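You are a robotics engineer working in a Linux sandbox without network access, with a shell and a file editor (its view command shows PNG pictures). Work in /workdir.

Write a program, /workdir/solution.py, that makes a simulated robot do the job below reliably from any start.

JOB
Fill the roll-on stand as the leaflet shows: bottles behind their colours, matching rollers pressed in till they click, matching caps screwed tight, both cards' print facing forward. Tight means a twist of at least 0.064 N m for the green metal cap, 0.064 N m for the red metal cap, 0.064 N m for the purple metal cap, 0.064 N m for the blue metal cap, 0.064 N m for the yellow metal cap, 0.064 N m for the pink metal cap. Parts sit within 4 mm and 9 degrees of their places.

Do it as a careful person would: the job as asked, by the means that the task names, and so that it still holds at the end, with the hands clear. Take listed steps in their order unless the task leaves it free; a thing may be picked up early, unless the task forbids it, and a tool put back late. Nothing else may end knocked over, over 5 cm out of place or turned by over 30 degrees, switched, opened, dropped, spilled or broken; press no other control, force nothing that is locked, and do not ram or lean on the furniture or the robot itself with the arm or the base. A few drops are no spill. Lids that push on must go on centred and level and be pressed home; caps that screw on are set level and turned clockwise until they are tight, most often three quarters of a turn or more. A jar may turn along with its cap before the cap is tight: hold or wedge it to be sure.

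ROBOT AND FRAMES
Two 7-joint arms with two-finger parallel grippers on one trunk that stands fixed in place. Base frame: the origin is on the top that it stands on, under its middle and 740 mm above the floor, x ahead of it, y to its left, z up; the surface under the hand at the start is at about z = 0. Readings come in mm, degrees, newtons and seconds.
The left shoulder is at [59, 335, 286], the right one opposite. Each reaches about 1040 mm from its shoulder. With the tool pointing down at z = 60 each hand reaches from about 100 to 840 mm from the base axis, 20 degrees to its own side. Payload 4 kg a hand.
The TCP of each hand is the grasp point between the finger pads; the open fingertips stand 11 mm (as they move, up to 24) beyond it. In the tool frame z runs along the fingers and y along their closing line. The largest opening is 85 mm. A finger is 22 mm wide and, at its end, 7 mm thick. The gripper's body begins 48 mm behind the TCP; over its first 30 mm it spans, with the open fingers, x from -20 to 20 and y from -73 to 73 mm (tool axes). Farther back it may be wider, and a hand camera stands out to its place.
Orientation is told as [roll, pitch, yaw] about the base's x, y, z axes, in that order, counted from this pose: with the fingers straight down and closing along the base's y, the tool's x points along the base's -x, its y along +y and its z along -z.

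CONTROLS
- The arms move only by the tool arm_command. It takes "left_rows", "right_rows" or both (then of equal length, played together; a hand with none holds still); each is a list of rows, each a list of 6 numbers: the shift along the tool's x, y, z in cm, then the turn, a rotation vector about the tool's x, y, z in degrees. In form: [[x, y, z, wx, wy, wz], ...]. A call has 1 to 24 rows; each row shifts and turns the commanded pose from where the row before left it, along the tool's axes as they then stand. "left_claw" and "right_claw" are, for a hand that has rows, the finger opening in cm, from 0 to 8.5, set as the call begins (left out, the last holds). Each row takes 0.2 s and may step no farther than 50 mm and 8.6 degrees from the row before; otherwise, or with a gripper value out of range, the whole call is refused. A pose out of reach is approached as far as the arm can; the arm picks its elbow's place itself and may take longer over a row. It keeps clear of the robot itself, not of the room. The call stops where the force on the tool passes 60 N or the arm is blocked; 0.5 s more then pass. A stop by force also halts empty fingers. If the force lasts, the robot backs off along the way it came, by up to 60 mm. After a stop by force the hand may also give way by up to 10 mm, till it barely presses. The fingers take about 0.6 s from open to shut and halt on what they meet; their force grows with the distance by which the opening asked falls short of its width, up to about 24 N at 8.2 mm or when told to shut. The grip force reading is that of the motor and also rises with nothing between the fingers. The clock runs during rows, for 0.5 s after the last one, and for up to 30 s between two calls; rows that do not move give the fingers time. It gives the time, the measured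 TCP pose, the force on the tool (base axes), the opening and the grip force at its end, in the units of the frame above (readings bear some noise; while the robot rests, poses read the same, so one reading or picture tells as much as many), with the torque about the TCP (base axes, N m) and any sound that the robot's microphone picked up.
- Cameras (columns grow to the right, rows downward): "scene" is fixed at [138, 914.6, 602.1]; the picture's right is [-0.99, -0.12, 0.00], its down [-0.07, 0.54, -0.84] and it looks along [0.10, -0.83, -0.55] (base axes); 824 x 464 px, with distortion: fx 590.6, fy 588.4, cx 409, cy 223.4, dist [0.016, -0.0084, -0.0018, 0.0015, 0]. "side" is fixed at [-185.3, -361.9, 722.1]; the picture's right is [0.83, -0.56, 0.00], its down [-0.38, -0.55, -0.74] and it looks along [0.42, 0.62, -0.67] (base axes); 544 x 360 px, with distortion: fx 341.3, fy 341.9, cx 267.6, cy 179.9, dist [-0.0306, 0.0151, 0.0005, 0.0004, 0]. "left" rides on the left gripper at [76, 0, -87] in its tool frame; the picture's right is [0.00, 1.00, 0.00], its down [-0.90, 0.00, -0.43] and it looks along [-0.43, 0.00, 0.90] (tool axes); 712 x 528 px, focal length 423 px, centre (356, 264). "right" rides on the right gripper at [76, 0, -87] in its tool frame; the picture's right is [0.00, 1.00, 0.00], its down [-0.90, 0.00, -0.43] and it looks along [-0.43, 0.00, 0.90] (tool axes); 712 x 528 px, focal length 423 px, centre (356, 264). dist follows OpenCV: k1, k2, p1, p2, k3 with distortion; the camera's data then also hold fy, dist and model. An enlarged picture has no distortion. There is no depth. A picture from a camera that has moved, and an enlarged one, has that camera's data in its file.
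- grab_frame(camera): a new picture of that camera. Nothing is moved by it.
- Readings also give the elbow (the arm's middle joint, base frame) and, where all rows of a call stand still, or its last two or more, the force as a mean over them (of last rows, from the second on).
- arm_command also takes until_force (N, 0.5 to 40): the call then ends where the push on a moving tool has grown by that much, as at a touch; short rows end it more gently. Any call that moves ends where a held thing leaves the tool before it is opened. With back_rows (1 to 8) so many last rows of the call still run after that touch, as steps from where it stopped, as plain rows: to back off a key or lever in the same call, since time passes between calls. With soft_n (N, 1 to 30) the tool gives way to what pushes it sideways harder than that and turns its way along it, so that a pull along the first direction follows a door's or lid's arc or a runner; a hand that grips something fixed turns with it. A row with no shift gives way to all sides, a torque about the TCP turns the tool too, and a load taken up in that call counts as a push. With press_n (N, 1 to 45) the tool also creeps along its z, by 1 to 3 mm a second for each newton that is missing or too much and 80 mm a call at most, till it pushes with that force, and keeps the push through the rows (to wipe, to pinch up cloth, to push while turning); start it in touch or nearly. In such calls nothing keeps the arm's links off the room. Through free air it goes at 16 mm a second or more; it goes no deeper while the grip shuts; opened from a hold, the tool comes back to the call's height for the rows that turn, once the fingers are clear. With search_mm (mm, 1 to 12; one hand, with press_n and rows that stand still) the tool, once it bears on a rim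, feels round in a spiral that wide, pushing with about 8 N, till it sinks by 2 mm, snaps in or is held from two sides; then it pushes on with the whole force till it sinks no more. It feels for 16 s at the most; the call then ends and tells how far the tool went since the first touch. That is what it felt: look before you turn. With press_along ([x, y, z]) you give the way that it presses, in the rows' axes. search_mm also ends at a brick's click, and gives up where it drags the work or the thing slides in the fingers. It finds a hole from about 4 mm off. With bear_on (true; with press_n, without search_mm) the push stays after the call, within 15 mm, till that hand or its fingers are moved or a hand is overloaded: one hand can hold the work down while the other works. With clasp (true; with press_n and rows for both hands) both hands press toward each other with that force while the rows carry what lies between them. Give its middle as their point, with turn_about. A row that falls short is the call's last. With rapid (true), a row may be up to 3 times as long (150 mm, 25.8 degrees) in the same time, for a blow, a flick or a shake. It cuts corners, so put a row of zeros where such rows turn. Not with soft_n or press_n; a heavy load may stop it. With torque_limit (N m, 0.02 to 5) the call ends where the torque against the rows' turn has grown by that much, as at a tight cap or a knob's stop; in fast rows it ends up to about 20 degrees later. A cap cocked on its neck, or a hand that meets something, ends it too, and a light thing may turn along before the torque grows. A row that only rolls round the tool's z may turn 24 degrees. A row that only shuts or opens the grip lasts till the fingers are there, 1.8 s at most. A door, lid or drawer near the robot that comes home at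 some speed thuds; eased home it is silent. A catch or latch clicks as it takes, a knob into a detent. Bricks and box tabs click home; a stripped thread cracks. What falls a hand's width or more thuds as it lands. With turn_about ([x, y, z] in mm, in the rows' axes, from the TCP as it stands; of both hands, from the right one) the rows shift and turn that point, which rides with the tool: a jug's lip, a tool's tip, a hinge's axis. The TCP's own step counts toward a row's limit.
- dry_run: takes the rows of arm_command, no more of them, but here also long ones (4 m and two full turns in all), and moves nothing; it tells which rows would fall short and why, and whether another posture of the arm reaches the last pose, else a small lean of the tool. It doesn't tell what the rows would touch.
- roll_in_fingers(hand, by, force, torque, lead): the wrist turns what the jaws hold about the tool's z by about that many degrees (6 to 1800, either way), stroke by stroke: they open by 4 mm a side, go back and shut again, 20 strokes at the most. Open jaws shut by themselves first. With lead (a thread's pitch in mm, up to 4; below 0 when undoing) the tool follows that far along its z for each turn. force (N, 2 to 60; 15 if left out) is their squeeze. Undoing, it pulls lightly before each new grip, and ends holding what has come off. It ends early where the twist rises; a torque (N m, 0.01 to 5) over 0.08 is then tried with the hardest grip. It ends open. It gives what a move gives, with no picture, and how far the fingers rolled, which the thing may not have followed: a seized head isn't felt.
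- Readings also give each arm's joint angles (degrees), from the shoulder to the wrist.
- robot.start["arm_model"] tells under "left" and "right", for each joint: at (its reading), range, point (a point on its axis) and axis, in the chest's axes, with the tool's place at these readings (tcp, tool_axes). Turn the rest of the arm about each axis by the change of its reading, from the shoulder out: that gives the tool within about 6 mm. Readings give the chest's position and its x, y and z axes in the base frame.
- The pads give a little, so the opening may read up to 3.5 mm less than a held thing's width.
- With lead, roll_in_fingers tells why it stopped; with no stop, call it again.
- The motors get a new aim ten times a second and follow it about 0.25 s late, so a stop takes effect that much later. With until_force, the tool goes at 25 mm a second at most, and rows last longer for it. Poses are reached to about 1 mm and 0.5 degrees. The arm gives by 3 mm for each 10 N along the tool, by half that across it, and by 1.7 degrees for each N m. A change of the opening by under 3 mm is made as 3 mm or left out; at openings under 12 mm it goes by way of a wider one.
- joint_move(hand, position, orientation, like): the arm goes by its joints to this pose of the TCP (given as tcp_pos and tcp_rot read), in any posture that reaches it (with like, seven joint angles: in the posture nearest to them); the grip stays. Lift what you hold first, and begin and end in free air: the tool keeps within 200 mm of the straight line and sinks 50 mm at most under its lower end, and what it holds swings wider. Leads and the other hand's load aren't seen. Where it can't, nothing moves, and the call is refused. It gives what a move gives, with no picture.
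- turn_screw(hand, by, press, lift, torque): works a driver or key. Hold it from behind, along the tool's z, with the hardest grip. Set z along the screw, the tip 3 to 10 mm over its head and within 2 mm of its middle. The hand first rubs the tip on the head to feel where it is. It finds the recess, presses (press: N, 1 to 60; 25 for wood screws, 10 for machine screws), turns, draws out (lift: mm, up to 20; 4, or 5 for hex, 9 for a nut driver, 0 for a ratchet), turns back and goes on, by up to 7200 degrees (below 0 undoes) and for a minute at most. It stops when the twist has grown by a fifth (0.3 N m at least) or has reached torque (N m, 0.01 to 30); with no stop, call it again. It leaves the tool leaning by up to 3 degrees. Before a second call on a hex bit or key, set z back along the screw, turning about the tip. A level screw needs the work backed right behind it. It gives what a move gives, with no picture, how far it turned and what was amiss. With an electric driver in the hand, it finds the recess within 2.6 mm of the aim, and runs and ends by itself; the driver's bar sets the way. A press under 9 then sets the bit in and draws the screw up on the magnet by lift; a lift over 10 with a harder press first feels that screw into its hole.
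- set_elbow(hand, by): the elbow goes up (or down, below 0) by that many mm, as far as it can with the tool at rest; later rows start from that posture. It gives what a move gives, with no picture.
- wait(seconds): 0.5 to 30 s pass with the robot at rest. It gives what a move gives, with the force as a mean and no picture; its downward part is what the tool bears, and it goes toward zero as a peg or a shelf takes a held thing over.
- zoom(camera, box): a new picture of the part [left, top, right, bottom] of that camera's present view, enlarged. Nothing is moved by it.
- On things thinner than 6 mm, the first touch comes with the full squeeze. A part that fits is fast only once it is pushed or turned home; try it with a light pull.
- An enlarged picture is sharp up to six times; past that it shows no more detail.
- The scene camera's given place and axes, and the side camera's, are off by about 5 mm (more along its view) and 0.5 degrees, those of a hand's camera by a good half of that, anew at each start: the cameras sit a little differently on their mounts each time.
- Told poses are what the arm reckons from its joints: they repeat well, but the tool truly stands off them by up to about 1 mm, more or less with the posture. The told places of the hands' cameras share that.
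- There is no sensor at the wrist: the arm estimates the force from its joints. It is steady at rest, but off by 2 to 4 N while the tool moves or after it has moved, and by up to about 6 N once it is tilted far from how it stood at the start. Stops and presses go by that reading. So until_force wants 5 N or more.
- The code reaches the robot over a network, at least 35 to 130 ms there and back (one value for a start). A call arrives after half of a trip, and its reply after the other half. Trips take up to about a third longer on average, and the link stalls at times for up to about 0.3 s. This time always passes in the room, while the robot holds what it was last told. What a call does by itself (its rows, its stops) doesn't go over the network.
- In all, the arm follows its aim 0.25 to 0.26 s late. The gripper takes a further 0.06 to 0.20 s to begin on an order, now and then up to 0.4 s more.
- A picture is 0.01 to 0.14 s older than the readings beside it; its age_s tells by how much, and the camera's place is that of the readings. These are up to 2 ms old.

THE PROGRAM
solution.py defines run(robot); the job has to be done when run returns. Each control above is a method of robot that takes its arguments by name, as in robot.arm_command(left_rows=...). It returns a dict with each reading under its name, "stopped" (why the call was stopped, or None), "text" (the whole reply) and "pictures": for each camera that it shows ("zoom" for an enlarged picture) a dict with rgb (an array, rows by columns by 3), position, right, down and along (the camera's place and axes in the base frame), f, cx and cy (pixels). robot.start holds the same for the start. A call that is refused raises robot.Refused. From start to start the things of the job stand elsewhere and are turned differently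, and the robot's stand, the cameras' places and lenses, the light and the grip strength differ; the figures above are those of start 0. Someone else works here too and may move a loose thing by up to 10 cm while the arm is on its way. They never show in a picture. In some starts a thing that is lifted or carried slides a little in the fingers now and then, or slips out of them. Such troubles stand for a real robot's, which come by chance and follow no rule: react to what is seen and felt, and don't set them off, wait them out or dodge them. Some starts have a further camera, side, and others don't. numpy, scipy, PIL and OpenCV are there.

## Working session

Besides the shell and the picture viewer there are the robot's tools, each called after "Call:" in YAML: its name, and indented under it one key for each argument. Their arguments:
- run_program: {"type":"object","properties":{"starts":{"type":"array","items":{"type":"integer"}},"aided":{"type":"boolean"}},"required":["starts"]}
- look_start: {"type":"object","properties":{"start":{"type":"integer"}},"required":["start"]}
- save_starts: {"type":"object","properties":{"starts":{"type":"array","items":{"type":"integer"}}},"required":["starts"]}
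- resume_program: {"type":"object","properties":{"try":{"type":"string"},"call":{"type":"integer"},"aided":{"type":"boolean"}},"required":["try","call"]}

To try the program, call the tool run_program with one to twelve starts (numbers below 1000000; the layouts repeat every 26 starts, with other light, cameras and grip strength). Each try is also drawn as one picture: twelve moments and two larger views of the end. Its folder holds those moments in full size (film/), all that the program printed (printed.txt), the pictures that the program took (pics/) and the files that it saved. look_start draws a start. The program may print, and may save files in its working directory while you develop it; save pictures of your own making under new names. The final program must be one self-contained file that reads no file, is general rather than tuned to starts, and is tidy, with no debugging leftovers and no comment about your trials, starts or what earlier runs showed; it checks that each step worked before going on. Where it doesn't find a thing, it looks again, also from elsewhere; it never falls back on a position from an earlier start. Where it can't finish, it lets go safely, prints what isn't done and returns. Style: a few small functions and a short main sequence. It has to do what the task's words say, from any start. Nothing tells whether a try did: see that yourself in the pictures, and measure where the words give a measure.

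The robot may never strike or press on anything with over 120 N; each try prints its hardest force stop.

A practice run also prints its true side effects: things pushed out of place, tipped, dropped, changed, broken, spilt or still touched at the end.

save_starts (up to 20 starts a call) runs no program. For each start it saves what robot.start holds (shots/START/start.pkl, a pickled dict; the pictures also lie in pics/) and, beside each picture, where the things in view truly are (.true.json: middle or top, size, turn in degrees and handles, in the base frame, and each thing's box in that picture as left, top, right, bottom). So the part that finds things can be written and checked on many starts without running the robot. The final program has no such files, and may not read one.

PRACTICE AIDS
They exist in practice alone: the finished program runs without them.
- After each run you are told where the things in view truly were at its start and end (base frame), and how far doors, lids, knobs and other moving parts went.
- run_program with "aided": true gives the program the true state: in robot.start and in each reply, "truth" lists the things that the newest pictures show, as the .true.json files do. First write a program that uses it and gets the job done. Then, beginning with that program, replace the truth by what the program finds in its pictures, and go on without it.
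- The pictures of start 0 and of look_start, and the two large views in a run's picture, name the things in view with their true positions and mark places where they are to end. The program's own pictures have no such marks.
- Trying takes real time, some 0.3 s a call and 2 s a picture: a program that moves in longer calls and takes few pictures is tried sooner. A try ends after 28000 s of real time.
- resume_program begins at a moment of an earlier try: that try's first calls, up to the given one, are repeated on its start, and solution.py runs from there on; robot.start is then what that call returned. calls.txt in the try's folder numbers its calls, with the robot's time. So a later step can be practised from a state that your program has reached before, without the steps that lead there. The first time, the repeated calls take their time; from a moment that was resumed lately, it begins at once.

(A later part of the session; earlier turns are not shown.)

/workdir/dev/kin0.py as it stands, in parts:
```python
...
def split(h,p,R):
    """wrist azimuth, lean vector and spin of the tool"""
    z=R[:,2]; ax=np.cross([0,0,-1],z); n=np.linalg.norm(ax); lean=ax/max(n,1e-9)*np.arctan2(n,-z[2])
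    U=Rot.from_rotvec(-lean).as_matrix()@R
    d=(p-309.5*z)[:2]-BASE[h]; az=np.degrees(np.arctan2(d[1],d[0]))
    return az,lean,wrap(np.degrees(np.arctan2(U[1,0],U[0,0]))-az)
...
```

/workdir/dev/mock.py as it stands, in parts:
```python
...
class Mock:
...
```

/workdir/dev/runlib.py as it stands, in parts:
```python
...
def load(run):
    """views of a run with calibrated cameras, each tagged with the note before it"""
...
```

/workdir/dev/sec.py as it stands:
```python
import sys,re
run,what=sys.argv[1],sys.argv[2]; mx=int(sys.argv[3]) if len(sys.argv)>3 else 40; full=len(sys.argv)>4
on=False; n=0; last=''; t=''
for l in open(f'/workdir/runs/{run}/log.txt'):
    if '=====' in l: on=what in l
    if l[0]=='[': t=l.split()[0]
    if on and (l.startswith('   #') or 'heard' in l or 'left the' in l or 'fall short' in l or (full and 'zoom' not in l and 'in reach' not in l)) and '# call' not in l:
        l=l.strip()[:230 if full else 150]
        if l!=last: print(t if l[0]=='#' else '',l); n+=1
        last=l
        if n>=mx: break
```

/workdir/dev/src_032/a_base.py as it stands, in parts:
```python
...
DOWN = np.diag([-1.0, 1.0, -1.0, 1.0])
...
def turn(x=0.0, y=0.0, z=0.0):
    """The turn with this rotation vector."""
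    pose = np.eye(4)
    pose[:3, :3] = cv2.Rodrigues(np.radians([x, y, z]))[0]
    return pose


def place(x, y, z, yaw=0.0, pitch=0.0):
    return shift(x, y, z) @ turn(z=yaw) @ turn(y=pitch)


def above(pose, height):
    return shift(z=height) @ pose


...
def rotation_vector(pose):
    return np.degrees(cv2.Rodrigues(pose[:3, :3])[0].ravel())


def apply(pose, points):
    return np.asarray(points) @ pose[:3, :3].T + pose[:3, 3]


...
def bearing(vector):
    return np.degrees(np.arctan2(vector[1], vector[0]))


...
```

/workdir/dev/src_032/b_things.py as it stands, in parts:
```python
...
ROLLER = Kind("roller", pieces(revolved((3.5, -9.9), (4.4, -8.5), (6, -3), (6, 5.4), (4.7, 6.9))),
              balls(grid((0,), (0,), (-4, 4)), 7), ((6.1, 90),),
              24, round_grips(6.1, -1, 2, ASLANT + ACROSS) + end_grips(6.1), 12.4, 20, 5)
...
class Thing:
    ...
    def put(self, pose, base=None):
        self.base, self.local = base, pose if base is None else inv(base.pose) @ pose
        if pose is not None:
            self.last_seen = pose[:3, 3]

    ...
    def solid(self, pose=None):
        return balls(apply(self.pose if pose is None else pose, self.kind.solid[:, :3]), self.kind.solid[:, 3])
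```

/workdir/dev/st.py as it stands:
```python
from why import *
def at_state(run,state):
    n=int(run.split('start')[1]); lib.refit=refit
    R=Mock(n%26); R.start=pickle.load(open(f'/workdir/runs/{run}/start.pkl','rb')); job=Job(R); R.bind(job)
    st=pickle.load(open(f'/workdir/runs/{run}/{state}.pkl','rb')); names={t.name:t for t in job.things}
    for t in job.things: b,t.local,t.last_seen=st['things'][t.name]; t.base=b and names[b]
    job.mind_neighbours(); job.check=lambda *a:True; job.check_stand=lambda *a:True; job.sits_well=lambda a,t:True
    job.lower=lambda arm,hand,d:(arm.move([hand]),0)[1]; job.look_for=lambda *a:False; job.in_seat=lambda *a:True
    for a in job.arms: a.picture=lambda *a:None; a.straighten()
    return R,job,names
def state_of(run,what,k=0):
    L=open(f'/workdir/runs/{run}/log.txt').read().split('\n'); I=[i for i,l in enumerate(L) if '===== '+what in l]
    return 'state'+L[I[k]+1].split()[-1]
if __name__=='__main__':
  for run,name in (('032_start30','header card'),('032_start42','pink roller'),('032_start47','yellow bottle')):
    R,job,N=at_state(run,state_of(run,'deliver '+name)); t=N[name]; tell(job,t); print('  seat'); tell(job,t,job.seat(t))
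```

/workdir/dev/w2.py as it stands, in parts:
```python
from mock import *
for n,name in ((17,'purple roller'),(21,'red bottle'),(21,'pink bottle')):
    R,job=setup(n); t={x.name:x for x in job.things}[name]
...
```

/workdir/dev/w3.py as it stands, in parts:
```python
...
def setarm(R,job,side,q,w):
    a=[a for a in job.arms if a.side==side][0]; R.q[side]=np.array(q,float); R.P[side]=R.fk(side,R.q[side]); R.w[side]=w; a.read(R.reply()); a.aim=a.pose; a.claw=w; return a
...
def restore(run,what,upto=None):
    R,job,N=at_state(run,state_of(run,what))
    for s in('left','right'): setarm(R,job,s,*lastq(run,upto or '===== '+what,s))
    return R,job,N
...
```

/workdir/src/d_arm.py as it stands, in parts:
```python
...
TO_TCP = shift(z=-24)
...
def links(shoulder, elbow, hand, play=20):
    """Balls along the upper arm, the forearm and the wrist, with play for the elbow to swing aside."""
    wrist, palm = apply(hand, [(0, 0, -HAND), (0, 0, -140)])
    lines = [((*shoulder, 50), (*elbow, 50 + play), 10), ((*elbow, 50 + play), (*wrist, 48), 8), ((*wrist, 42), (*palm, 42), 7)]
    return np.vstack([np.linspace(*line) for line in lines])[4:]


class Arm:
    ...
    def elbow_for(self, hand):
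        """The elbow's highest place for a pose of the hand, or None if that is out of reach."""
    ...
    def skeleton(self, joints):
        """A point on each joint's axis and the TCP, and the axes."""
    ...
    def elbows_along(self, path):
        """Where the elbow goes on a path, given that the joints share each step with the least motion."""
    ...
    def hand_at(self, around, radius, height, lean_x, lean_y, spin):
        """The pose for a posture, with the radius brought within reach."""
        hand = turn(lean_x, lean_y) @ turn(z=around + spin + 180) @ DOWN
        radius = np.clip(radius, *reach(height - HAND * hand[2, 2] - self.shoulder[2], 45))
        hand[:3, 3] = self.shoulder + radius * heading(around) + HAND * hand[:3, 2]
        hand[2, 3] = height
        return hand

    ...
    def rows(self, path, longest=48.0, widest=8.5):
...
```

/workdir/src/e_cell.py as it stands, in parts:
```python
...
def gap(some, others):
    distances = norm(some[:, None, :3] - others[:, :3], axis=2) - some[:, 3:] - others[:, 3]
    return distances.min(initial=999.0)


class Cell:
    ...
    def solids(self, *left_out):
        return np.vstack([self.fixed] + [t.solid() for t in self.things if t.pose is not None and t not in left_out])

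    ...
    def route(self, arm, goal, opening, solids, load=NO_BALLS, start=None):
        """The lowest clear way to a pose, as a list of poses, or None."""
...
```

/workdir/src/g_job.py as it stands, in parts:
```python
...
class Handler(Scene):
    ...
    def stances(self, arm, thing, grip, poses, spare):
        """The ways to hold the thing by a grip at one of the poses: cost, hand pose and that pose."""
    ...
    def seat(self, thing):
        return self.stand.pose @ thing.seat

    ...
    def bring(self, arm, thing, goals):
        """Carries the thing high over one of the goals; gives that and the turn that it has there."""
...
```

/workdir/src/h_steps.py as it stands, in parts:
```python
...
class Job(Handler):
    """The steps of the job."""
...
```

View /workdir/runs/034_start84/film.png

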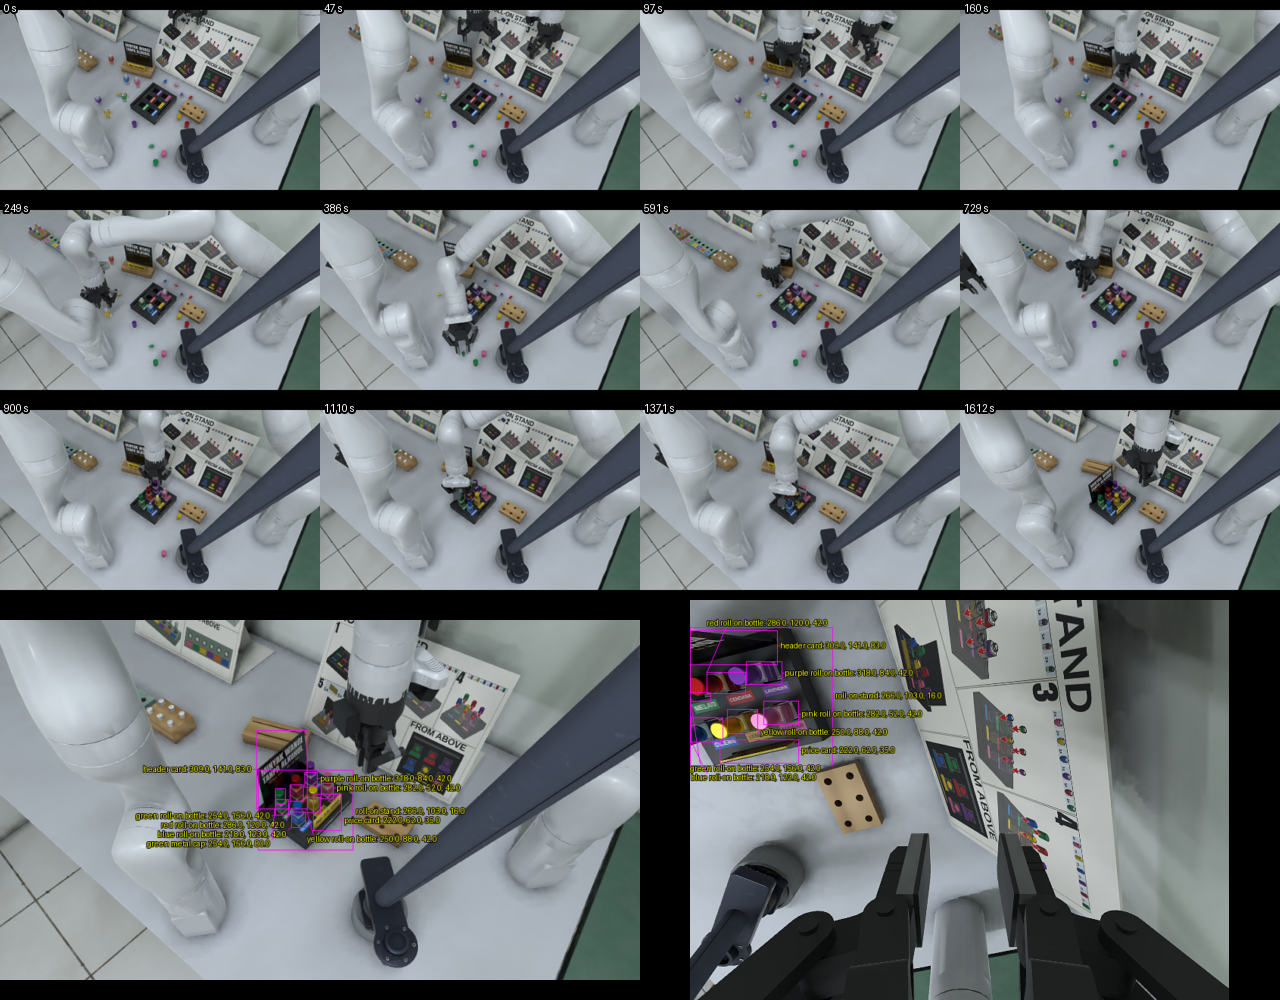

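```bash
cd /workdir; head -c 1500 runs/034_start84/calls.txt; echo; grep -n leant -B6 -A2 runs/034_start72/log.txt | cut -c1-260; grep -n leant -B8 runs/033_start54/log.txt | head -14 | cut -c1-260; grep -n blocked -B5 -A3 runs/033_start66/log.txt | cut -c1-330
```

```text
1 1.5 s arm_command
2 2.6 s joint_move
3 3.5 s set_elbow
4 4.7 s arm_command
5 7.5 s joint_move
6 7.8 s dry_run
7 10.5 s arm_command
8 10.6 s zoom
9 10.7 s zoom
10 10.8 s zoom
11 10.9 s zoom
12 13.3 s dry_run
13 15.7 s arm_command
14 15.8 s dry_run
15 21.3 s arm_command
16 23.5 s arm_command
17 25.4 s set_elbow
18 25.6 s zoom
19 25.7 s zoom
20 25.8 s zoom
21 25.9 s zoom
22 26.4 s dry_run
23 32.0 s arm_command
24 33.4 s arm_command
25 33.5 s dry_run
26 37.0 s arm_command
27 37.1 s zoom
28 37.2 s zoom
29 37.3 s zoom
30 37.4 s zoom
31 38.0 s dry_run
32 42.2 s arm_command
33 42.3 s dry_run
34 46.5 s arm_command
35 46.6 s zoom
36 46.7 s zoom
37 46.8 s zoom
38 46.9 s zoom
39 47.4 s dry_run
40 49.1 s arm_command
41 49.2 s zoom
42 49.3 s zoom
43 49.4 s zoom
44 49.5 s zoom
45 50.2 s dry_run
46 52.6 s arm_command
47 52.7 s zoom
48 52.9 s zoom
49 53.0 s zoom
50 53.1 s zoom
51 54.1 s dry_run
52 58.5 s arm_command
53 58.6 s dry_run
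54 61.4 s arm_command
55 61.5 s zoom
56 61.7 s dry_run
57 65.3 s arm_command
58 65.4 s zoom
59 65.6 s dry_run
60 69.2 s arm_command
61 71.0 s set_elbow
62 71.1 s zoom
63 71.2 s dry_run
64 72.6 s arm_command
65 72.7 s zoom
66 72.9 s dry_run
67 76.6 s arm_command
68 76.7 s zoom
69 76.8 s dry_run
70 80.5 s arm_command
71 82.6 s set_elbow
72 82.7 s zoom
73 83.3 s dry_run
74 86.1 s arm_command
75 86.2 s dry_run
76 91.7 s arm_command
77 93.3 s arm_command
78 93.4 s zoom
79 93.6 s dry_run
80 97.4 s arm_command
81 97.5 s zoom
82 97.7 s dry_run
83 101.6 s arm_command
84
937-[874.5] arm_c r n4 p[170.  106.5 157.8] r[  -0.    0. -150.] F0.4 w39.1 J[ 75.  28.  -1.  99.   1.  53. -46.]  
938-[874.5] zoom {'camera': 'right', 'box': [282, 117, 414, 214]}
939-   # check red cap [188.9 122.7   9.4] [-0.7 -0.  -0.1] [-0.  -0.   0.4] 1.0
940-[874.5] dry_r r every row is in reach
941-[878.1] arm_c r n11 p[187.8 114.7  96.8] r[-18.  28. -79.] F0.0 w33.1 J[ 23.  46. -46. 112.  -2.  26.  50.] {'right_claw': 3.2700000000000005} 
942-[880.4] set_e r n0 p[187.1 114.7  96.4] r[-18.  28. -79.] F0.3 w33.1 J[ 41.  38. -17. 112. -42.  33.  87.] {'hand': 'right', 'by': 300} 
943:[882.0] arm_c r n5 p[198.8 112.5  70.4] r[  0.  45. -44.] F1.8 w33.1 J[ 18.  54. -40. 112. -33.  26. 122.] {'right_claw': 3.2700000000000005} ['the right upper arm leant on something, up to 8 N']
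944:[883.9] set_e r n0 p[199.1 112.2  70. ] r[ -0.  45. -45.] F2.2 w33.1 J[ 32.  47. -17. 113. -59.  39. 144.] {'hand': 'right', 'by': 300} ['the right upper arm leant on something, up to 9 N']
945-   # plan red cap right 74 18.7 14 0 1 [ 44.3 412.9   8.4  31.6  32.   91.1] [ 88.  464.   81.8  22.9 -38.8 122.6]
946-[883.9] zoom {'camera': 'right', 'box': [256, 281, 458, 431]}
725-[620.8] zoom {'camera': 'right', 'box': [283, 280, 429, 388]}
726-   # check green roller [279.5  69.7   6.2] [-0.3  0.8  0.1] [-0.  -0.   0.7] 1.0
727-[623.3] arm_c r n3 p[271.2  77.2  38.1] r[  0.  35. 135.] F0.9 w26.3 J[  89.   54.   14.   87.   19.   62. -136.] {'until_force': 10} 
728-[624.6] arm_c r n2 p[271.   77.6  26.5] r[  0.  35. 136.] F-0.1 w26.3 J[  89.   55.   14.   87.   20.   60. -136.] {'until_force': 10} 
729-[626.0] arm_c r n2 p[271.   77.7  26.5] r[ -0.  35. 135.] F-0.7 w12.3 J[  89.   56.   14.   87.   20.   60. -137.] {'right_claw': 0.0} 
730-   # took green roller [ 0.1 -0.4 -0.1] [0.1 0.2 0.2] 12.3
731-[627.0] arm_c r n2 p[270.8  78.   72. ] r[ -0.  35. 135.] F0.0 w12.3 J[  89.   51.   15.   87.   20.   65. -134.]  
732-[627.0] dry_r r every row is in reach
733:[632.1] arm_c r n21 p[263.5 164.3 138.2] r[ -6. -44. 119.] F-4.0 w12.3 J[ 15.  46. -47. 113. -37.  14. -74.]  ['the right upper arm leant on something, up to 70 N', 'stopped in row 21 (right hand): the arm was blocked (upper arm on something outside); the 
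734-[632.1] dry_r r every row is in reach
735:[633.7] arm_c r n2 p[262.2 166.3 140.6] r[ -7. -45. 121.] F1.0 w12.3 J[ 14.  46. -48. 113. -37.  13. -72.]  ['the right upper arm leant on something, up to 77 N', 'stopped in row 2 (right hand): the arm was blocked (upper arm on something outside); the com
736-[633.7] dry_r r every row is in reach
737:[635.9] arm_c r n2 p[261.4 168.5 141.1] r[ -9. -44. 123.] F-3.3 w12.3 J[ 15.  46. -48. 113. -37.  12. -72.]  ['the right upper arm leant on something, up to 55 N', 'stopped in row 2 (right hand): the arm was blocked (upper arm on something outside); the co
738-[635.9] dry_r r every row is in reach
630-[516.7] arm_c l n3 p[ 190.4 -168.5   71.8] r[   0.   35. -180.] F-2.0 w26.9 J[ 103.   47.   13.   95.   36.   47. -121.] {'left_claw': 2.6399999999999997} 
631-   # plan blue roller left 67 12.4 14 0 1 [-95.4 501.7   6.9   0.2 -35.   95.7] [-82.1 433.6  77.6  51.8 -18.5 -27.5]
632-[516.7] zoom {'camera': 'left', 'box': [283, 279, 429, 387]}
633-   # check blue roller [ 202.9 -168.3    6.2] [0.6 0.2 0.1] [ 0.  -0.   0.5] 1.0
634-[519.2] arm_c l n3 p[ 191.7 -168.3   38.5] r[  -0.   35. -179.] F-1.2 w26.9 J[ 104.   51.   14.   95.   36.   44. -123.] {'until_force': 10} 
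635:[520.5] arm_c l n2 p[ 191.7 -168.1   28. ] r[  -0.   35. -179.] F-2.9 w26.9 J[ 104.   52.   14.   95.   36.   43. -124.] {'until_force': 10} ["stopped in row 2 (left hand): the arm was blocked (arm near the robot's body); the commanded pose is now the measured one"]
636-[521.5] arm_c l n2 p[ 191.3 -169.4   71.6] r[  -0.   35. -179.] F-3.1 w26.9 J[ 103.   48.   13.   94.   35.   48. -121.]  
637-[521.5] dry_r l every row is in reach
638-[524.3] arm_c l n10 p[ 178.3 -168.3  154.8] r[   0.    0. -180.] F-0.5 w26.9 J[ 70.  36. -10.  86.   7.  58. -82.]  
```

```bash
cd /workdir/dev; export OMP_NUM_THREADS=1; cat > w5.py <<'E'
from w3 import *
np.set_printoptions(precision=0,suppress=True,linewidth=200)
def case(run,what,q,put,name):
    R,job,N=restore(run,what); a=setarm(R,job,'right',q,12.4); t=N[name]; t.put(None)
    goal=above(a.hand_at(*put),23); path=job.route(a,goal,12.4,job.solids()); S=job.solids()
    qq=np.array(q,float)
    print(run,len(path))
    for pose,e in zip(path,a.elbows_along(path)):
        qq=R.ik('right',qq,pose@TO_TCP); pl=a.elbow_for(pose)
        print((pose@TO_TCP)[:3,3],qq,'pred',apply(inv(job.leaflet.pose),e),'plan',apply(inv(job.leaflet.pose),pl),round(norm(e-pl)),round(gap(links(a.shoulder,e,pose,0)[:14],S)))
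case('034_start84','deliver purple roller',[86,60,15,72,44,48,-110],[32.1,546.2,76.8,23.2,38.6,-63.2],'purple roller')
E
python3 w5.py; grep "plan green roller" ../runs/033_start54/log.txt
```

```text
034_start84 25
[397. 261. 105.] [  86.   57.   14.   72.   43.   50. -107.] pred [ 125. -268.  504.] plan [ 109. -232.  517.] 42 41
[397. 261. 137.] [  85.   54.   14.   71.   43.   53. -104.] pred [ 133. -259.  522.] plan [ 118. -226.  533.] 38 47
[401. 250. 138.] [  82.   51.   12.   73.   41.   50. -103.] pred [ 137. -244.  539.] plan [ 122. -209.  548.] 39 74
[403. 239. 139.] [  79.   49.   10.   76.   38.   48. -101.] pred [ 137. -223.  554.] plan [ 125. -193.  562.] 33 73
[404. 230. 140.] [ 76.  47.   7.  77.  36.  47. -99.] pred [ 137. -203.  568.] plan [ 129. -178.  573.] 26 72
[403. 220. 141.] [ 73.  45.   5.  79.  33.  46. -97.] pred [ 138. -182.  579.] plan [ 133. -164.  583.] 19 71
[402. 212. 141.] [ 69.  43.   2.  80.  30.  45. -95.] pred [ 139. -161.  589.] plan [ 137. -151.  591.] 11 71
[399. 203. 142.] [ 65.  42.  -1.  81.  26.  44. -92.] pred [ 139. -141.  596.] plan [ 140. -138.  598.] 3 70
[395. 196. 143.] [ 61.  41.  -4.  82.  23.  44. -89.] pred [ 140. -121.  603.] plan [ 142. -126.  604.] 6 70
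[391. 188. 143.] [ 57.  40.  -7.  83.  19.  44. -86.] pred [ 141. -102.  608.] plan [ 145. -115.  608.] 14 69
[386. 180. 143.] [ 54.  40. -10.  83.  16.  44. -84.] pred [142. -83. 611.] plan [ 146. -104.  612.] 22 69
[381. 173. 143.] [ 50.  40. -13.  84.  12.  45. -81.] pred [142. -65. 613.] plan [147. -94. 614.] 30 69
[376. 166. 143.] [ 46.  40. -16.  84.   9.  46. -78.] pred [143. -47. 615.] plan [147. -84. 616.] 38 69
[370. 159. 143.] [ 42.  40. -18.  84.   5.  47. -76.] pred [143. -29. 615.] plan [147. -75. 616.] 46 69
[364. 151. 143.] [ 39.  40. -21.  85.   2.  48. -74.] pred [143. -12. 613.] plan [145. -65. 616.] 53 69
[359. 144. 143.] [ 35.  41. -23.  85.  -1.  49. -72.] pred [143.   4. 611.] plan [143. -56. 615.] 60 69
[353. 136. 143.] [ 32.  42. -25.  85.  -4.  51. -70.] pred [142.  21. 608.] plan [140. -46. 613.] 67 69
[349. 128. 142.] [ 29.  43. -27.  85.  -6.  52. -68.] pred [141.  37. 604.] plan [136. -36. 610.] 74 70
[344. 120. 141.] [ 26.  44. -29.  85.  -9.  54. -66.] pred [140.  53. 599.] plan [132. -26. 606.] 80 70
[341. 112. 141.] [ 23.  46. -30.  85. -11.  56. -65.] pred [139.  69. 592.] plan [127. -15. 600.] 86 70
[338. 103. 140.] [ 21.  47. -31.  85. -13.  59. -64.] pred [137.  85. 585.] plan [121.  -4. 594.] 91 71
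[336.  94. 139.] [ 18.  49. -32.  85. -15.  61. -63.] pred [136. 101. 576.] plan [114.   8. 586.] 96 71
[335.  84. 138.] [ 16.  51. -33.  84. -16.  64. -62.] pred [134. 116. 566.] plan [107.  20. 577.] 100 59
[335.  73. 137.] [ 14.  53. -33.  83. -17.  67. -61.] pred [132. 132. 555.] plan [100.  33. 566.] 104 43
[335.  73. 117.] [ 14.  55. -33.  84. -17.  65. -60.] pred [127. 141. 544.] plan [ 92.  36. 556.] 112 34
   # plan green roller right 30 20 14 0 14 [ 55.  367.3   3.1   0.   -0.  -60.4] [ 61.4 448.2   2.7   0.   -0.  -16.4]
   # plan green roller right 60 12.4 14 0 1 [  80.7  540.9    6.9  -25.   -24.5 -126.2] [  40.6  404.5   78.5   50.5   21.7 -107.4]
```

```bash
cd /workdir/dev; export OMP_NUM_THREADS=1; cat > w5.py <<'E'
from w3 import *
np.set_printoptions(precision=0,suppress=True,linewidth=200)
def case(run,what,q,gi,name):
    R,job,N=restore(run,what); a=setarm(R,job,'right',q,12.4); t=N[name]; t.put(None); a.claw=0; a.width=12.4
    setarm(R,job,'left',[-57,8,61,118,-9,58,95],29)
    a.held=inv(ROLLER.grips[gi]); a.load=t.solid(a.held); S=job.solids()
    def follow(arm,path,claw=None):
        qq=np.array(q,float)
        print(run,len(path),len(a.rows(path)))
        for pose,e in zip(path,a.elbows_along(path)):
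            qq=R.ik('right',qq,pose@TO_TCP); pl=a.elbow_for(pose)
            print((pose@TO_TCP)[:3,3],qq,'pred',apply(inv(job.leaflet.pose),e),'plan',apply(inv(job.leaflet.pose),pl),round(norm(e-pl)),round(gap(links(a.shoulder,e,pose,0)[:14],S)))
        return True
    job.follow=follow; job.bring(a,t,[job.seat(t)])
case('034_start84','deliver purple roller',[86,60,15,72,44,48,-110],1,'purple roller')
case('033_start54','deliver green roller',[89,51,15,87,20,65,-134],0,'green roller')
E
python3 w5.py
```

```text
034_start84 25 25
[397. 261. 105.] [  86.   57.   14.   72.   43.   50. -107.] pred [ 125. -268.  504.] plan [ 109. -232.  517.] 42 41
[397. 261. 137.] [  85.   54.   14.   71.   43.   53. -104.] pred [ 133. -259.  522.] plan [ 118. -226.  533.] 38 47
[401. 250. 138.] [  82.   51.   12.   73.   41.   50. -103.] pred [ 137. -244.  539.] plan [ 122. -209.  548.] 39 74
[403. 239. 139.] [  79.   49.   10.   76.   39.   48. -101.] pred [ 137. -223.  554.] plan [ 125. -193.  562.] 33 73
[404. 230. 140.] [ 76.  47.   7.  77.  36.  47. -99.] pred [ 137. -203.  568.] plan [ 129. -178.  573.] 26 72
[403. 220. 141.] [ 73.  45.   5.  79.  33.  46. -97.] pred [ 138. -182.  579.] plan [ 133. -164.  583.] 19 71
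[402. 212. 141.] [ 69.  43.   2.  80.  30.  45. -95.] pred [ 139. -161.  589.] plan [ 137. -151.  591.] 11 71
[399. 204. 142.] [ 65.  42.  -1.  81.  26.  44. -92.] pred [ 139. -141.  596.] plan [ 140. -138.  598.] 3 70
[396. 196. 143.] [ 61.  41.  -4.  82.  23.  44. -89.] pred [ 140. -121.  603.] plan [ 142. -126.  604.] 6 70
[391. 188. 143.] [ 57.  40.  -7.  83.  19.  44. -86.] pred [ 141. -102.  608.] plan [ 145. -115.  608.] 14 69
[386. 181. 143.] [ 54.  40. -10.  83.  16.  44. -84.] pred [142. -83. 611.] plan [ 146. -105.  612.] 22 69
[381. 173. 143.] [ 50.  40. -13.  84.  12.  45. -81.] pred [142. -65. 613.] plan [147. -94. 614.] 30 69
[376. 166. 143.] [ 46.  40. -16.  84.   9.  46. -78.] pred [143. -47. 615.] plan [147. -84. 616.] 38 69
[370. 159. 143.] [ 42.  40. -18.  84.   5.  47. -76.] pred [143. -29. 615.] plan [147. -75. 616.] 46 69
[364. 152. 143.] [ 39.  40. -21.  85.   2.  48. -74.] pred [143. -12. 613.] plan [145. -65. 616.] 53 69
[359. 144. 143.] [ 35.  41. -23.  85.  -1.  49. -72.] pred [143.   4. 611.] plan [143. -56. 615.] 60 69
[354. 137. 143.] [ 32.  42. -25.  85.  -4.  51. -70.] pred [142.  21. 608.] plan [140. -46. 613.] 67 69
[349. 129. 142.] [ 29.  43. -27.  85.  -6.  52. -68.] pred [141.  37. 604.] plan [136. -36. 610.] 74 70
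[344. 121. 141.] [ 26.  44. -29.  85.  -9.  54. -66.] pred [140.  53. 599.] plan [132. -26. 606.] 80 70
[341. 112. 141.] [ 23.  46. -30.  85. -11.  56. -65.] pred [139.  69. 592.] plan [127. -16. 600.] 86 70
[338. 103. 140.] [ 21.  47. -31.  85. -13.  59. -64.] pred [137.  85. 585.] plan [121.  -4. 594.] 91 71
[336.  94. 139.] [ 18.  49. -32.  85. -15.  61. -63.] pred [136. 101. 576.] plan [114.   7. 586.] 96 71
[335.  84. 138.] [ 16.  51. -33.  84. -16.  64. -62.] pred [134. 116. 566.] plan [107.  20. 577.] 101 59
[335.  73. 137.] [ 14.  53. -33.  83. -17.  67. -61.] pred [132. 132. 555.] plan [100.  33. 567.] 104 44
[335.  73. 117.] [ 14.  55. -33.  84. -17.  65. -60.] pred [127. 141. 544.] plan [ 92.  35. 556.] 113 34
033_start54 18 18
[278.  72. 106.] [  89.   48.   15.   86.   20.   69. -132.] pred [ 179. -222.  558.] plan [ 163. -182.  570.] 45 66
[278.  72. 139.] [  89.   45.   15.   85.   20.   73. -131.] pred [ 191. -211.  576.] plan [ 175. -173.  586.] 43 71
[282.  73. 140.] [  87.   42.   15.   87.   19.   69. -130.] pred [ 199. -198.  591.] plan [ 182. -157.  600.] 45 70
[285.  76. 141.] [  85.   40.   14.   89.   17.   65. -130.] pred [ 204. -181.  604.] plan [ 189. -142.  611.] 42 70
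[287.  80. 142.] [  83.   37.   13.   91.   15.   61. -129.] pred [ 208. -164.  614.] plan [ 196. -129.  620.] 38 69
[287.  86. 143.] [  80.   35.   12.   93.   12.   58. -128.] pred [ 212. -149.  624.] plan [ 202. -116.  628.] 34 68
[287.  92. 143.] [  77.   34.   11.   94.   10.   54. -126.] pred [ 216. -134.  631.] plan [ 207. -105.  635.] 30 68
[286.  99. 144.] [  74.   33.    9.   95.    6.   51. -124.] pred [ 218. -119.  638.] plan [211. -95. 640.] 25 67
[285. 107. 144.] [  71.   32.    7.   97.    3.   48. -122.] pred [ 220. -105.  642.] plan [214. -86. 643.] 21 67
[283. 115. 144.] [  68.   31.    5.   98.   -1.   45. -119.] pred [221. -91. 646.] plan [216. -77. 646.] 15 67
[280. 123. 144.] [  64.   30.    2.   99.   -6.   42. -116.] pred [221. -77. 649.] plan [217. -69. 648.] 9 67
[278. 132. 143.] [  60.   30.   -1.  100.  -10.   39. -113.] pred [220. -63. 650.] plan [216. -62. 649.] 4 67
[275. 140. 143.] [  55.   31.   -5.  101.  -15.   36. -108.] pred [217. -47. 651.] plan [214. -55. 648.] 8 67
[272. 148. 142.] [  50.   31.   -9.  103.  -20.   34. -104.] pred [213. -30. 650.] plan [210. -48. 647.] 18 67
[270. 156. 142.] [ 45.  33. -14. 104. -26.  31. -99.] pred [208. -12. 647.] plan [205. -41. 644.] 30 67
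[268. 163. 141.] [ 39.  34. -20. 105. -31.  29. -94.] pred [202.  10. 642.] plan [197. -34. 640.] 44 67
[266. 169. 140.] [ 33.  37. -26. 106. -36.  27. -88.] pred [195.  34. 635.] plan [189. -26. 635.] 61 68
[266. 169. 120.] [ 32.  40. -27. 107. -37.  24. -86.] pred [185.  51. 625.] plan [175. -27. 625.] 79 68
```

```bash
cd /workdir/dev; export OMP_NUM_THREADS=1; cat > w5.py <<'E'
from w3 import *
np.set_printoptions(precision=0,suppress=True,linewidth=200)
def case(run,what,q,gi,name,p,r,qe):
    R,job,N=restore(run,what); a=setarm(R,job,'right',q,12.4); t=N[name]; t.put(None); a.claw=0; a.width=12.4
    a.held=inv(ROLLER.grips[gi]); a.load=t.solid(a.held); S=job.solids()
    real=place(*p,r[2],r[1])@turn(x=r[0])@DOWN@inv(TO_TCP); best=[]
    for cost,hand,goal in job.stances(a,t,inv(a.held),[job.seat(t)],7):
        for h in (23,45,15):
          path=job.route(a,above(hand,h),12.4,S,a.load)
          if path:
            d=[norm((x-real)[:3,3])+3*norm(rotation_vector(x@inv(real))) for x in path]; best.append((min(d),np.argmin(d),cost,h,path))
    best.sort(key=cost_of); print([(round(b[0]),b[1],round(b[2]),b[3],len(b[4])) for b in best[:6]]); path=best[0][4]
    qq=np.array(q,float)
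    for pose,e in zip(path,a.elbows_along(path)):
        qq=R.ik('right',qq,pose@TO_TCP); pl=a.elbow_for(pose)
        print((pose@TO_TCP)[:3,3],qq,'pred',apply(inv(job.leaflet.pose),e),'plan',apply(inv(job.leaflet.pose),pl),round(norm(e-pl)),round(gap(links(a.shoulder,e,pose,0)[:14],S)))
    print('real',p,qe,apply(inv(job.leaflet.pose),a.skeleton(np.array(qe,float))[0][3]))
case('034_start84','deliver purple roller',[86,60,15,72,44,48,-110],1,'purple roller',[327.3,72.5,174.9],[-7,-42,112],[-5,40,-55,118,-20,17,-90])
case('033_start54','deliver green roller',[89,51,15,87,20,65,-134],0,'green roller',[263.5,164.3,138.2],[-6,-44,119],[15,46,-47,113,-37,14,-74])
E
python3 w5.py
```

```text
[(8, np.int64(21), 21, 23, 25), (8, np.int64(21), 21, 45, 24), (8, np.int64(21), 21, 15, 25), (75, np.int64(21), 21, 45, 23), (77, np.int64(21), 21, 23, 24), (77, np.int64(21), 21, 15, 24)]
[397. 261. 106.] [  86.   57.   14.   72.   43.   50. -107.] pred [ 125. -268.  504.] plan [ 109. -232.  517.] 42 41
[397. 261. 139.] [  85.   54.   14.   71.   43.   53. -104.] pred [ 133. -258.  523.] plan [ 119. -225.  534.] 37 48
[397. 261. 172.] [  85.   51.   13.   69.   42.   56. -101.] pred [ 141. -249.  540.] plan [ 129. -219.  549.] 33 62
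[403. 236. 173.] [  83.   47.   13.   77.   42.   50. -105.] pred [ 151. -233.  561.] plan [ 140. -196.  574.] 41 72
[408. 214. 173.] [  81.   43.   13.   83.   41.   44. -108.] pred [ 162. -213.  584.] plan [ 152. -175.  594.] 41 71
[410. 196. 174.] [  79.   40.   13.   88.   39.   39. -110.] pred [ 173. -193.  602.] plan [ 163. -157.  610.] 39 70
[410. 180. 175.] [  76.   37.   12.   92.   37.   35. -112.] pred [ 182. -174.  617.] plan [ 174. -140.  623.] 36 69
[410. 167. 175.] [  73.   34.   10.   96.   35.   31. -112.] pred [ 191. -156.  629.] plan [ 184. -124.  634.] 32 68
[407. 155. 175.] [  70.   32.    9.   99.   32.   28. -112.] pred [ 198. -137.  639.] plan [ 193. -111.  643.] 27 67
[404. 145. 176.] [  65.   30.    6.  101.   28.   25. -111.] pred [ 205. -118.  648.] plan [202. -98. 650.] 20 67
[400. 136. 176.] [  60.   28.    2.  103.   23.   23. -109.] pred [212. -99. 655.] plan [210. -87. 656.] 12 66
[395. 128. 176.] [  55.   27.   -2.  105.   19.   21. -107.] pred [217. -80. 660.] plan [217. -77. 660.] 2 66
[390. 121. 176.] [  49.   26.   -8.  107.   14.   19. -105.] pred [222. -59. 664.] plan [223. -68. 664.] 9 66
[384. 114. 176.] [  42.   26.  -14.  109.    8.   18. -102.] pred [227. -39. 667.] plan [227. -60. 667.] 22 66
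[377. 108. 176.] [ 35.  26. -20. 110.   3.  17. -99.] pred [231. -17. 668.] plan [231. -52. 669.] 35 66
[371. 103. 176.] [ 27.  27. -26. 111.  -1.  17. -97.] pred [235.   5. 668.] plan [233. -45. 670.] 50 66
[364.  97. 176.] [ 21.  28. -33. 113.  -6.  16. -95.] pred [239.  28. 666.] plan [234. -38. 670.] 66 66
[357.  92. 175.] [ 14.  30. -38. 114. -10.  16. -93.] pred [242.  51. 662.] plan [234. -30. 670.] 82 66
[350.  87. 175.] [  8.  32. -44. 115. -13.  16. -92.] pred [245.  75. 657.] plan [232. -23. 669.] 100 66
[343.  82. 174.] [  3.  34. -48. 116. -16.  16. -91.] pred [248.  99. 650.] plan [230. -15. 667.] 117 67
[336.  76. 173.] [ -1.  37. -52. 117. -18.  17. -91.] pred [251. 123. 641.] plan [226.  -6. 665.] 135 52
[330.  71. 173.] [ -5.  40. -55. 118. -20.  17. -90.] pred [254. 147. 630.] plan [220.   3. 661.] 152 29
[323.  65. 172.] [ -9.  43. -57. 119. -22.  18. -90.] pred [258. 170. 618.] plan [214.  13. 657.] 168 5
[323.  65. 144.] [ -8.  47. -56. 120. -21.  13. -88.] pred [250. 189. 601.] plan [191.  20. 643.] 185 -14
[323.  65. 117.] [ -7.  51. -55. 121. -20.   9. -86.] pred [232. 204. 580.] plan [167.  26. 626.] 195 -29
real [327.3, 72.5, 174.9] [-5, 40, -55, 118, -20, 17, -90] [243. 170. 611.]
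[(34, np.int64(16), 21, 23, 18), (34, np.int64(16), 21, 15, 18), (34, np.int64(16), 21, 45, 17), (54, np.int64(17), 21, 23, 19), (54, np.int64(17), 21, 15, 19), (54, np.int64(17), 21, 45, 18)]
[278.  72. 106.] [  89.   48.   15.   86.   20.   69. -132.] pred [ 179. -222.  558.] plan [ 163. -182.  570.] 45 66
[278.  72. 139.] [  89.   45.   15.   85.   20.   73. -131.] pred [ 191. -211.  576.] plan [ 175. -173.  586.] 43 71
[282.  73. 140.] [  87.   42.   15.   87.   19.   69. -130.] pred [ 199. -198.  591.] plan [ 182. -157.  600.] 45 70
[285.  76. 141.] [  85.   40.   14.   89.   17.   65. -130.] pred [ 204. -181.  604.] plan [ 189. -142.  611.] 42 70
[287.  80. 142.] [  83.   37.   13.   91.   15.   61. -129.] pred [ 208. -164.  614.] plan [ 196. -129.  620.] 38 69
[287.  86. 143.] [  80.   35.   12.   93.   12.   58. -128.] pred [ 212. -149.  624.] plan [ 202. -116.  628.] 34 68
[287.  92. 143.] [  77.   34.   11.   94.   10.   54. -126.] pred [ 216. -134.  631.] plan [ 207. -105.  635.] 30 68
[286.  99. 144.] [  74.   33.    9.   95.    6.   51. -124.] pred [ 218. -119.  638.] plan [211. -95. 640.] 25 67
[285. 107. 144.] [  71.   32.    7.   97.    3.   48. -122.] pred [ 220. -105.  642.] plan [214. -86. 643.] 21 67
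[283. 115. 144.] [  68.   31.    5.   98.   -1.   45. -119.] pred [221. -91. 646.] plan [216. -77. 646.] 15 67
[280. 123. 144.] [  64.   30.    2.   99.   -6.   42. -116.] pred [221. -77. 649.] plan [217. -69. 648.] 9 67
[278. 132. 143.] [  60.   30.   -1.  100.  -10.   39. -113.] pred [220. -63. 650.] plan [216. -62. 649.] 4 67
[275. 140. 143.] [  55.   31.   -5.  101.  -15.   36. -108.] pred [217. -47. 651.] plan [214. -55. 648.] 8 67
[272. 148. 142.] [  50.   31.   -9.  103.  -20.   34. -104.] pred [213. -30. 650.] plan [210. -48. 647.] 18 67
[270. 156. 142.] [ 45.  33. -14. 104. -26.  31. -99.] pred [208. -12. 647.] plan [205. -41. 644.] 30 67
[268. 163. 141.] [ 39.  34. -20. 105. -31.  29. -94.] pred [202.  10. 642.] plan [197. -34. 640.] 44 67
[266. 169. 140.] [ 33.  37. -26. 106. -36.  27. -88.] pred [195.  34. 635.] plan [189. -26. 635.] 61 68
[266. 169. 120.] [ 32.  40. -27. 107. -37.  24. -86.] pred [185.  51. 625.] plan [175. -27. 625.] 79 68
real [263.5, 164.3, 138.2] [15, 46, -47, 113, -37, 14, -74] [175. 154. 581.]
```

```bash
cd /workdir/dev; export OMP_NUM_THREADS=1; cat > w6.py <<'E'
from w3 import *
np.set_printoptions(precision=0,suppress=True,linewidth=200)
for d in sorted(glob.glob('/workdir/runs/03[0-9]_start*'))+['/workdir/runs/027_start6']:
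    try: F=pickle.load(open(f'{d}/found.pkl','rb'))['poses']; S=pickle.load(open(f'{d}/start.pkl','rb'))
    except Exception as e: continue
    R=Mock(0); R.start=S; job=Job(R); free=[];hit=[]
    for l in open(f'{d}/log.txt'):
        m=re.search(r'\] (arm_c|set_e|roll_|joint) (\w) .* w([\d.]+) J\[([^]]*)\]',l)
        if m:
            a=[a for a in job.arms if a.side[0]==m[2]][0]; q=np.array(list(map(float,m[4].split())))
            e=apply(inv(F['leaflet']),a.skeleton(q)[0][3]); (hit if 'leant' in l else free).append(e)
    free=np.array(free); n=int(d.split('start')[1])
    if free[:,1].max()>110 or hit: print(d[14:],n%26,'yaw',round(bearing(F['leaflet'][:3,0])),'free',free[free[:,1].argmax()],'hit',hit[:2])
E
timeout 500 python3 w6.py
```

```text
030_start11 11 yaw -133 free [114. 141. 459.] hit []
030_start13 13 yaw -135 free [171. 153. 581.] hit []
030_start15 15 yaw -136 free [261. 147. 616.] hit []
030_start19 19 yaw -135 free [193. 160. 582.] hit []
030_start20 20 yaw -135 free [153. 148. 507.] hit []
030_start8 8 yaw -132 free [204. 157. 581.] hit []
032_start27 1 yaw -133 free [230. 163. 617.] hit []
032_start28 2 yaw -132 free [169. 155. 583.] hit []
032_start42 16 yaw -136 free [297. 154. 620.] hit []
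033_start53 1 yaw -136 free [230. 157. 625.] hit []
033_start54 2 yaw -132 free [129. 154. 535.] hit [array([175., 154., 581.]), array([178., 158., 581.])]
033_start58 6 yaw -134 free [179. 165. 575.] hit []
033_start63 11 yaw -132 free [222. 156. 585.] hit []
033_start65 13 yaw -135 free [160. 159. 565.] hit []
033_start68 16 yaw -136 free [296. 149. 622.] hit []
034_start67 15 yaw -136 free [208. 150. 574.] hit []
034_start71 19 yaw -134 free [202. 144. 596.] hit []
034_start72 20 yaw -135 free [164. 121. 536.] hit [array([176., 147., 536.]), array([176.,  62., 573.])]
034_start84 6 yaw -134 free [148. 132. 569.] hit [array([243., 170., 611.]), array([240., 160., 616.])]
034_start86 8 yaw -132 free [205. 153. 582.] hit []
034_start94 16 yaw -136 free [294. 155. 616.] hit []
```

```bash
cd /workdir; python3 dev/sec.py 034_start74 'deliver header card' 60 | cut -c1-200; python3 dev/sec.py 034_start76 'deliver green roller' 40 | cut -c1-200
```

```text
[1412.0] # ===== deliver header card
[1417.5] # check card holder [353.6 393.7  -0.4] [ 1.2 -0.2 -0.3] [ 0.   0.  -0.7] 0.88
[1417.5] # no way header card left 66 False [-10.3 284.3 138.9  19.3  -5.3 -95.1] [-27.9 277.8 141.6  -1.9  19.9  33.4]
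[1420.8] # make way right 30 -83 128
[1429.1] # plan header card left 71 2 14 0 1 [-25.8 288.  138.9  33.8  -9.3 -79.6] [-20.8 344.9 141.6  -3.4  34.8  26.3]
[1429.1] # check card holder [354.5 393.8  -0.1] [0.9 0.1 0. ] [0.  0.  1.4] 0.46
[1437.4] # check card holder [353.8 393.4  -0.4] [ 0.2 -0.3 -0.2] [0. 0. 0.] 0.81
[1437.4] # no way header card left 66 False [-10.3 284.6 138.9  19.3  -5.3 -95. ] [-27.9 277.8 141.6  -1.9  19.9  33.4]
[1446.5] # plan header card left 71 2 14 0 1 [-25.8 288.3 138.9  33.8  -9.3 -79.5] [-20.8 344.9 141.6  -3.4  34.8  26.3]
[1446.5] # check card holder [354.2 393.5  -0.1] [ 0.3  0.  -0. ] [0.  0.  1.1] 0.5
[1453.1] # took header card [-0.2  0.4  0.3] [-0.   0.2 -0. ] 2.4
[1458.8] # stand [-0.3 -0.5 -0.  -1. ] 0.32
[1458.8] # stand [ 0.4 -2.9 -0.  -2.5] 0.33
[1461.4] # make way left 30 9 119
[1463.8] # stand [ 0.1  0.   0.  -0.1] 0.96
[1466.6] # make way right 30 8 138
[1468.8] # stand [-0.3 -0.8 -0.  -0.2] 0.31
[1468.8] # stand [ 1.2 -4.  -0.  -3.3] 0.26
[1471.5] # make way left 30 8 119
[1473.7] # stand [ 0.2  0.  -0.  -0. ] 0.96
[1476.5] # make way right 30 8 137
[1478.7] # stand [ 1.3 -3.4 -0.  -2.5] 0.33
[1478.7] # stand [ 1.3 -4.4 -0.  -3.6] 0.31
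[1481.3] # make way left 30 8 121
[1483.5] # stand [ 0.1  0.   0.  -0. ] 0.94
[1501.1] # lowered to -0.2 aim -2.5
[1501.1] # set down header card True 2.4 [370.7 389.  138.8]
[1512.8] # check card holder [353.8 393.3  -0.3] [ 0.  -0.1 -0.2] [ 0.   0.  -0.4] 0.85
[1512.8] # no way header card left 51 False [-10.4 284.  138.9  19.3  -5.4 -95.3] [-27.9 276.9 142.   -1.9  19.9  33.5]
[1516.2] # make way right 30 4 129
[1524.5] # plan header card left 56 2 14 0 1 [-25.9 287.3 138.9  33.7  -9.5 -79.8] [-20.8 344.  142.   -3.4  34.8  26.4]
[1524.5] # check card holder [353.8 393.5  -0.1] [-0.1  0.2 -0. ] [0.  0.  0.7] 0.48
[1533.0] # check card holder [353.8 393.3  -0.3] [ 0.   0.  -0.2] [0.  0.  0.1] 0.81
[1533.0] # no way header card left 51 False [-10.4 284.1 138.9  19.3  -5.4 -95.3] [-27.9 276.9 142.   -1.9  19.9  33.5]
[1542.4] # plan header card left 56 2 14 0 1 [-25.9 287.5 138.9  33.7  -9.4 -79.7] [-20.8 344.  142.   -3.4  34.8  26.4]
[1542.4] # check card holder [354.4 393.2  -0.1] [ 0.5 -0.1 -0. ] [0.  0.  1.2] 0.46
[1547.4] # took header card [ 0.2  0.4 -0.1] [-0.2 -0.2 -0.2] 2.4
[1553.1] # stand [ 0.2  0.5 -0.   1. ] 0.28
[1553.1] # stand [ 1.6 -4.7 -0.  -3.5] 0.39
[1556.7] # stand [-1.4  2.1 -0.   0.6] 0.46
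[1559.5] # lowered to 23.5 aim 21.5
[1564.9] # lowered to 23.7 aim 21.5
[1570.2] # lowered to 23.6 aim 21.5
[1573.6] # lowered to 23.7 aim 21.5
[1578.0] # lowered to 23.8 aim 21.5
[1581.4] # lowered to 23.5 aim 21.5
[1585.0] # lowered to 23.7 aim 21.5
[1588.4] # lowered to 23.4 aim 21.5
[1592.8] # lowered to 23.8 aim 21.5
[1596.2] # lowered to 23.6 aim 21.5
[1599.6] # lowered to 23.5 aim 21.5
[1606.4] # lowered to 23.6 aim 21.5
[1618.1] # lowered to 23.5 aim 21.5
[1628.4] # lowered to 26.9 aim 23.5
[1631.1] # lowered to 26.8 aim 23.5
[1633.7] # lowered to 26.9 aim 23.5
[1643.2] # lowered to -0.1 aim -2.5
[1643.2] # set down header card True 2.4 [370.2 389.4 138.8]
[1653.6] # check card holder [353.3 393.7  -0.4] [-0.5  0.3 -0.3] [ 0.   0.  -0.3] 0.81
[1653.6] # no way header card left 51 False [-10.3 282.9 138.9  19.2  -5.5 -95.6] [-29.  283.9 142.   -0.9  20.   31.7]
[348.6] # ===== deliver green roller
[351.7] # check green roller [124.6 -13.    6.6] [0.5 0.6 0.1] [ 0.  -0.   0.7] 1.0
[360.2] # make way right 30 -125 103
[364.0] # plan green roller left 44 20 14 0 28 [-78.7 355.4   3.2  -0.   -0.   30.4] [-72.1 551.9   2.7  -0.   -0.   27.1]
[364.0] # check green roller [124.7 -13.1   6.6] [ 0.2 -0.1  0.1] [-0.  -0.  -0.1] 1.0
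[369.2] # took green roller [0.2 0.2 0.1] [ 0.2 -0.   0.1] 20.5
[379.7] # lowered to 0.0 aim -2.5
[379.7] # set down green roller True 20.5 [ 228.9 -195.4    2.9]
[383.7] # check green roller [ 223.  -190.1    6.1] [-1.1  0.   0. ] [-0.  -0.   0.2] 1.0
[392.5] # plan green roller left 69 12.4 14 0 1 [-52.5 486.4   6.9 -24.8  24.6 -82.3] [-45.4 526.   77.2  48.7  25.6 -16.9]
[392.5] # check green roller [ 223.5 -190.3    6.2] [ 0.5 -0.2  0.1] [ 0. -0. -0.] 1.0
[397.6] # took green roller [-0.4  0.1  0.4] [ 0.2 -0.4  0.1] 12.4
[408.0] # stand [-0.6  1.6  0.   1. ] 0.62
[409.2] # in hand green roller [-0.1 -0.   0.2] 0.25 None
[409.2] # stand [-0.2  0.2  0.1 -0.1] 0.64
[412.6] # lowered to 4.6 aim 2.5
[417.4] # lowered to 4.8 aim 2.5
[421.0] # lowered to 4.6 aim 2.5
[424.8] # lowered to 4.8 aim 2.5
[428.5] # lowered to 5.0 aim 2.5
[432.2] # lowered to 5.5 aim 2.5
[439.2] # lowered to -1.1 aim -4.5
[441.5] # seated green roller [ 0.2  0.  -1.3] 0.62
```

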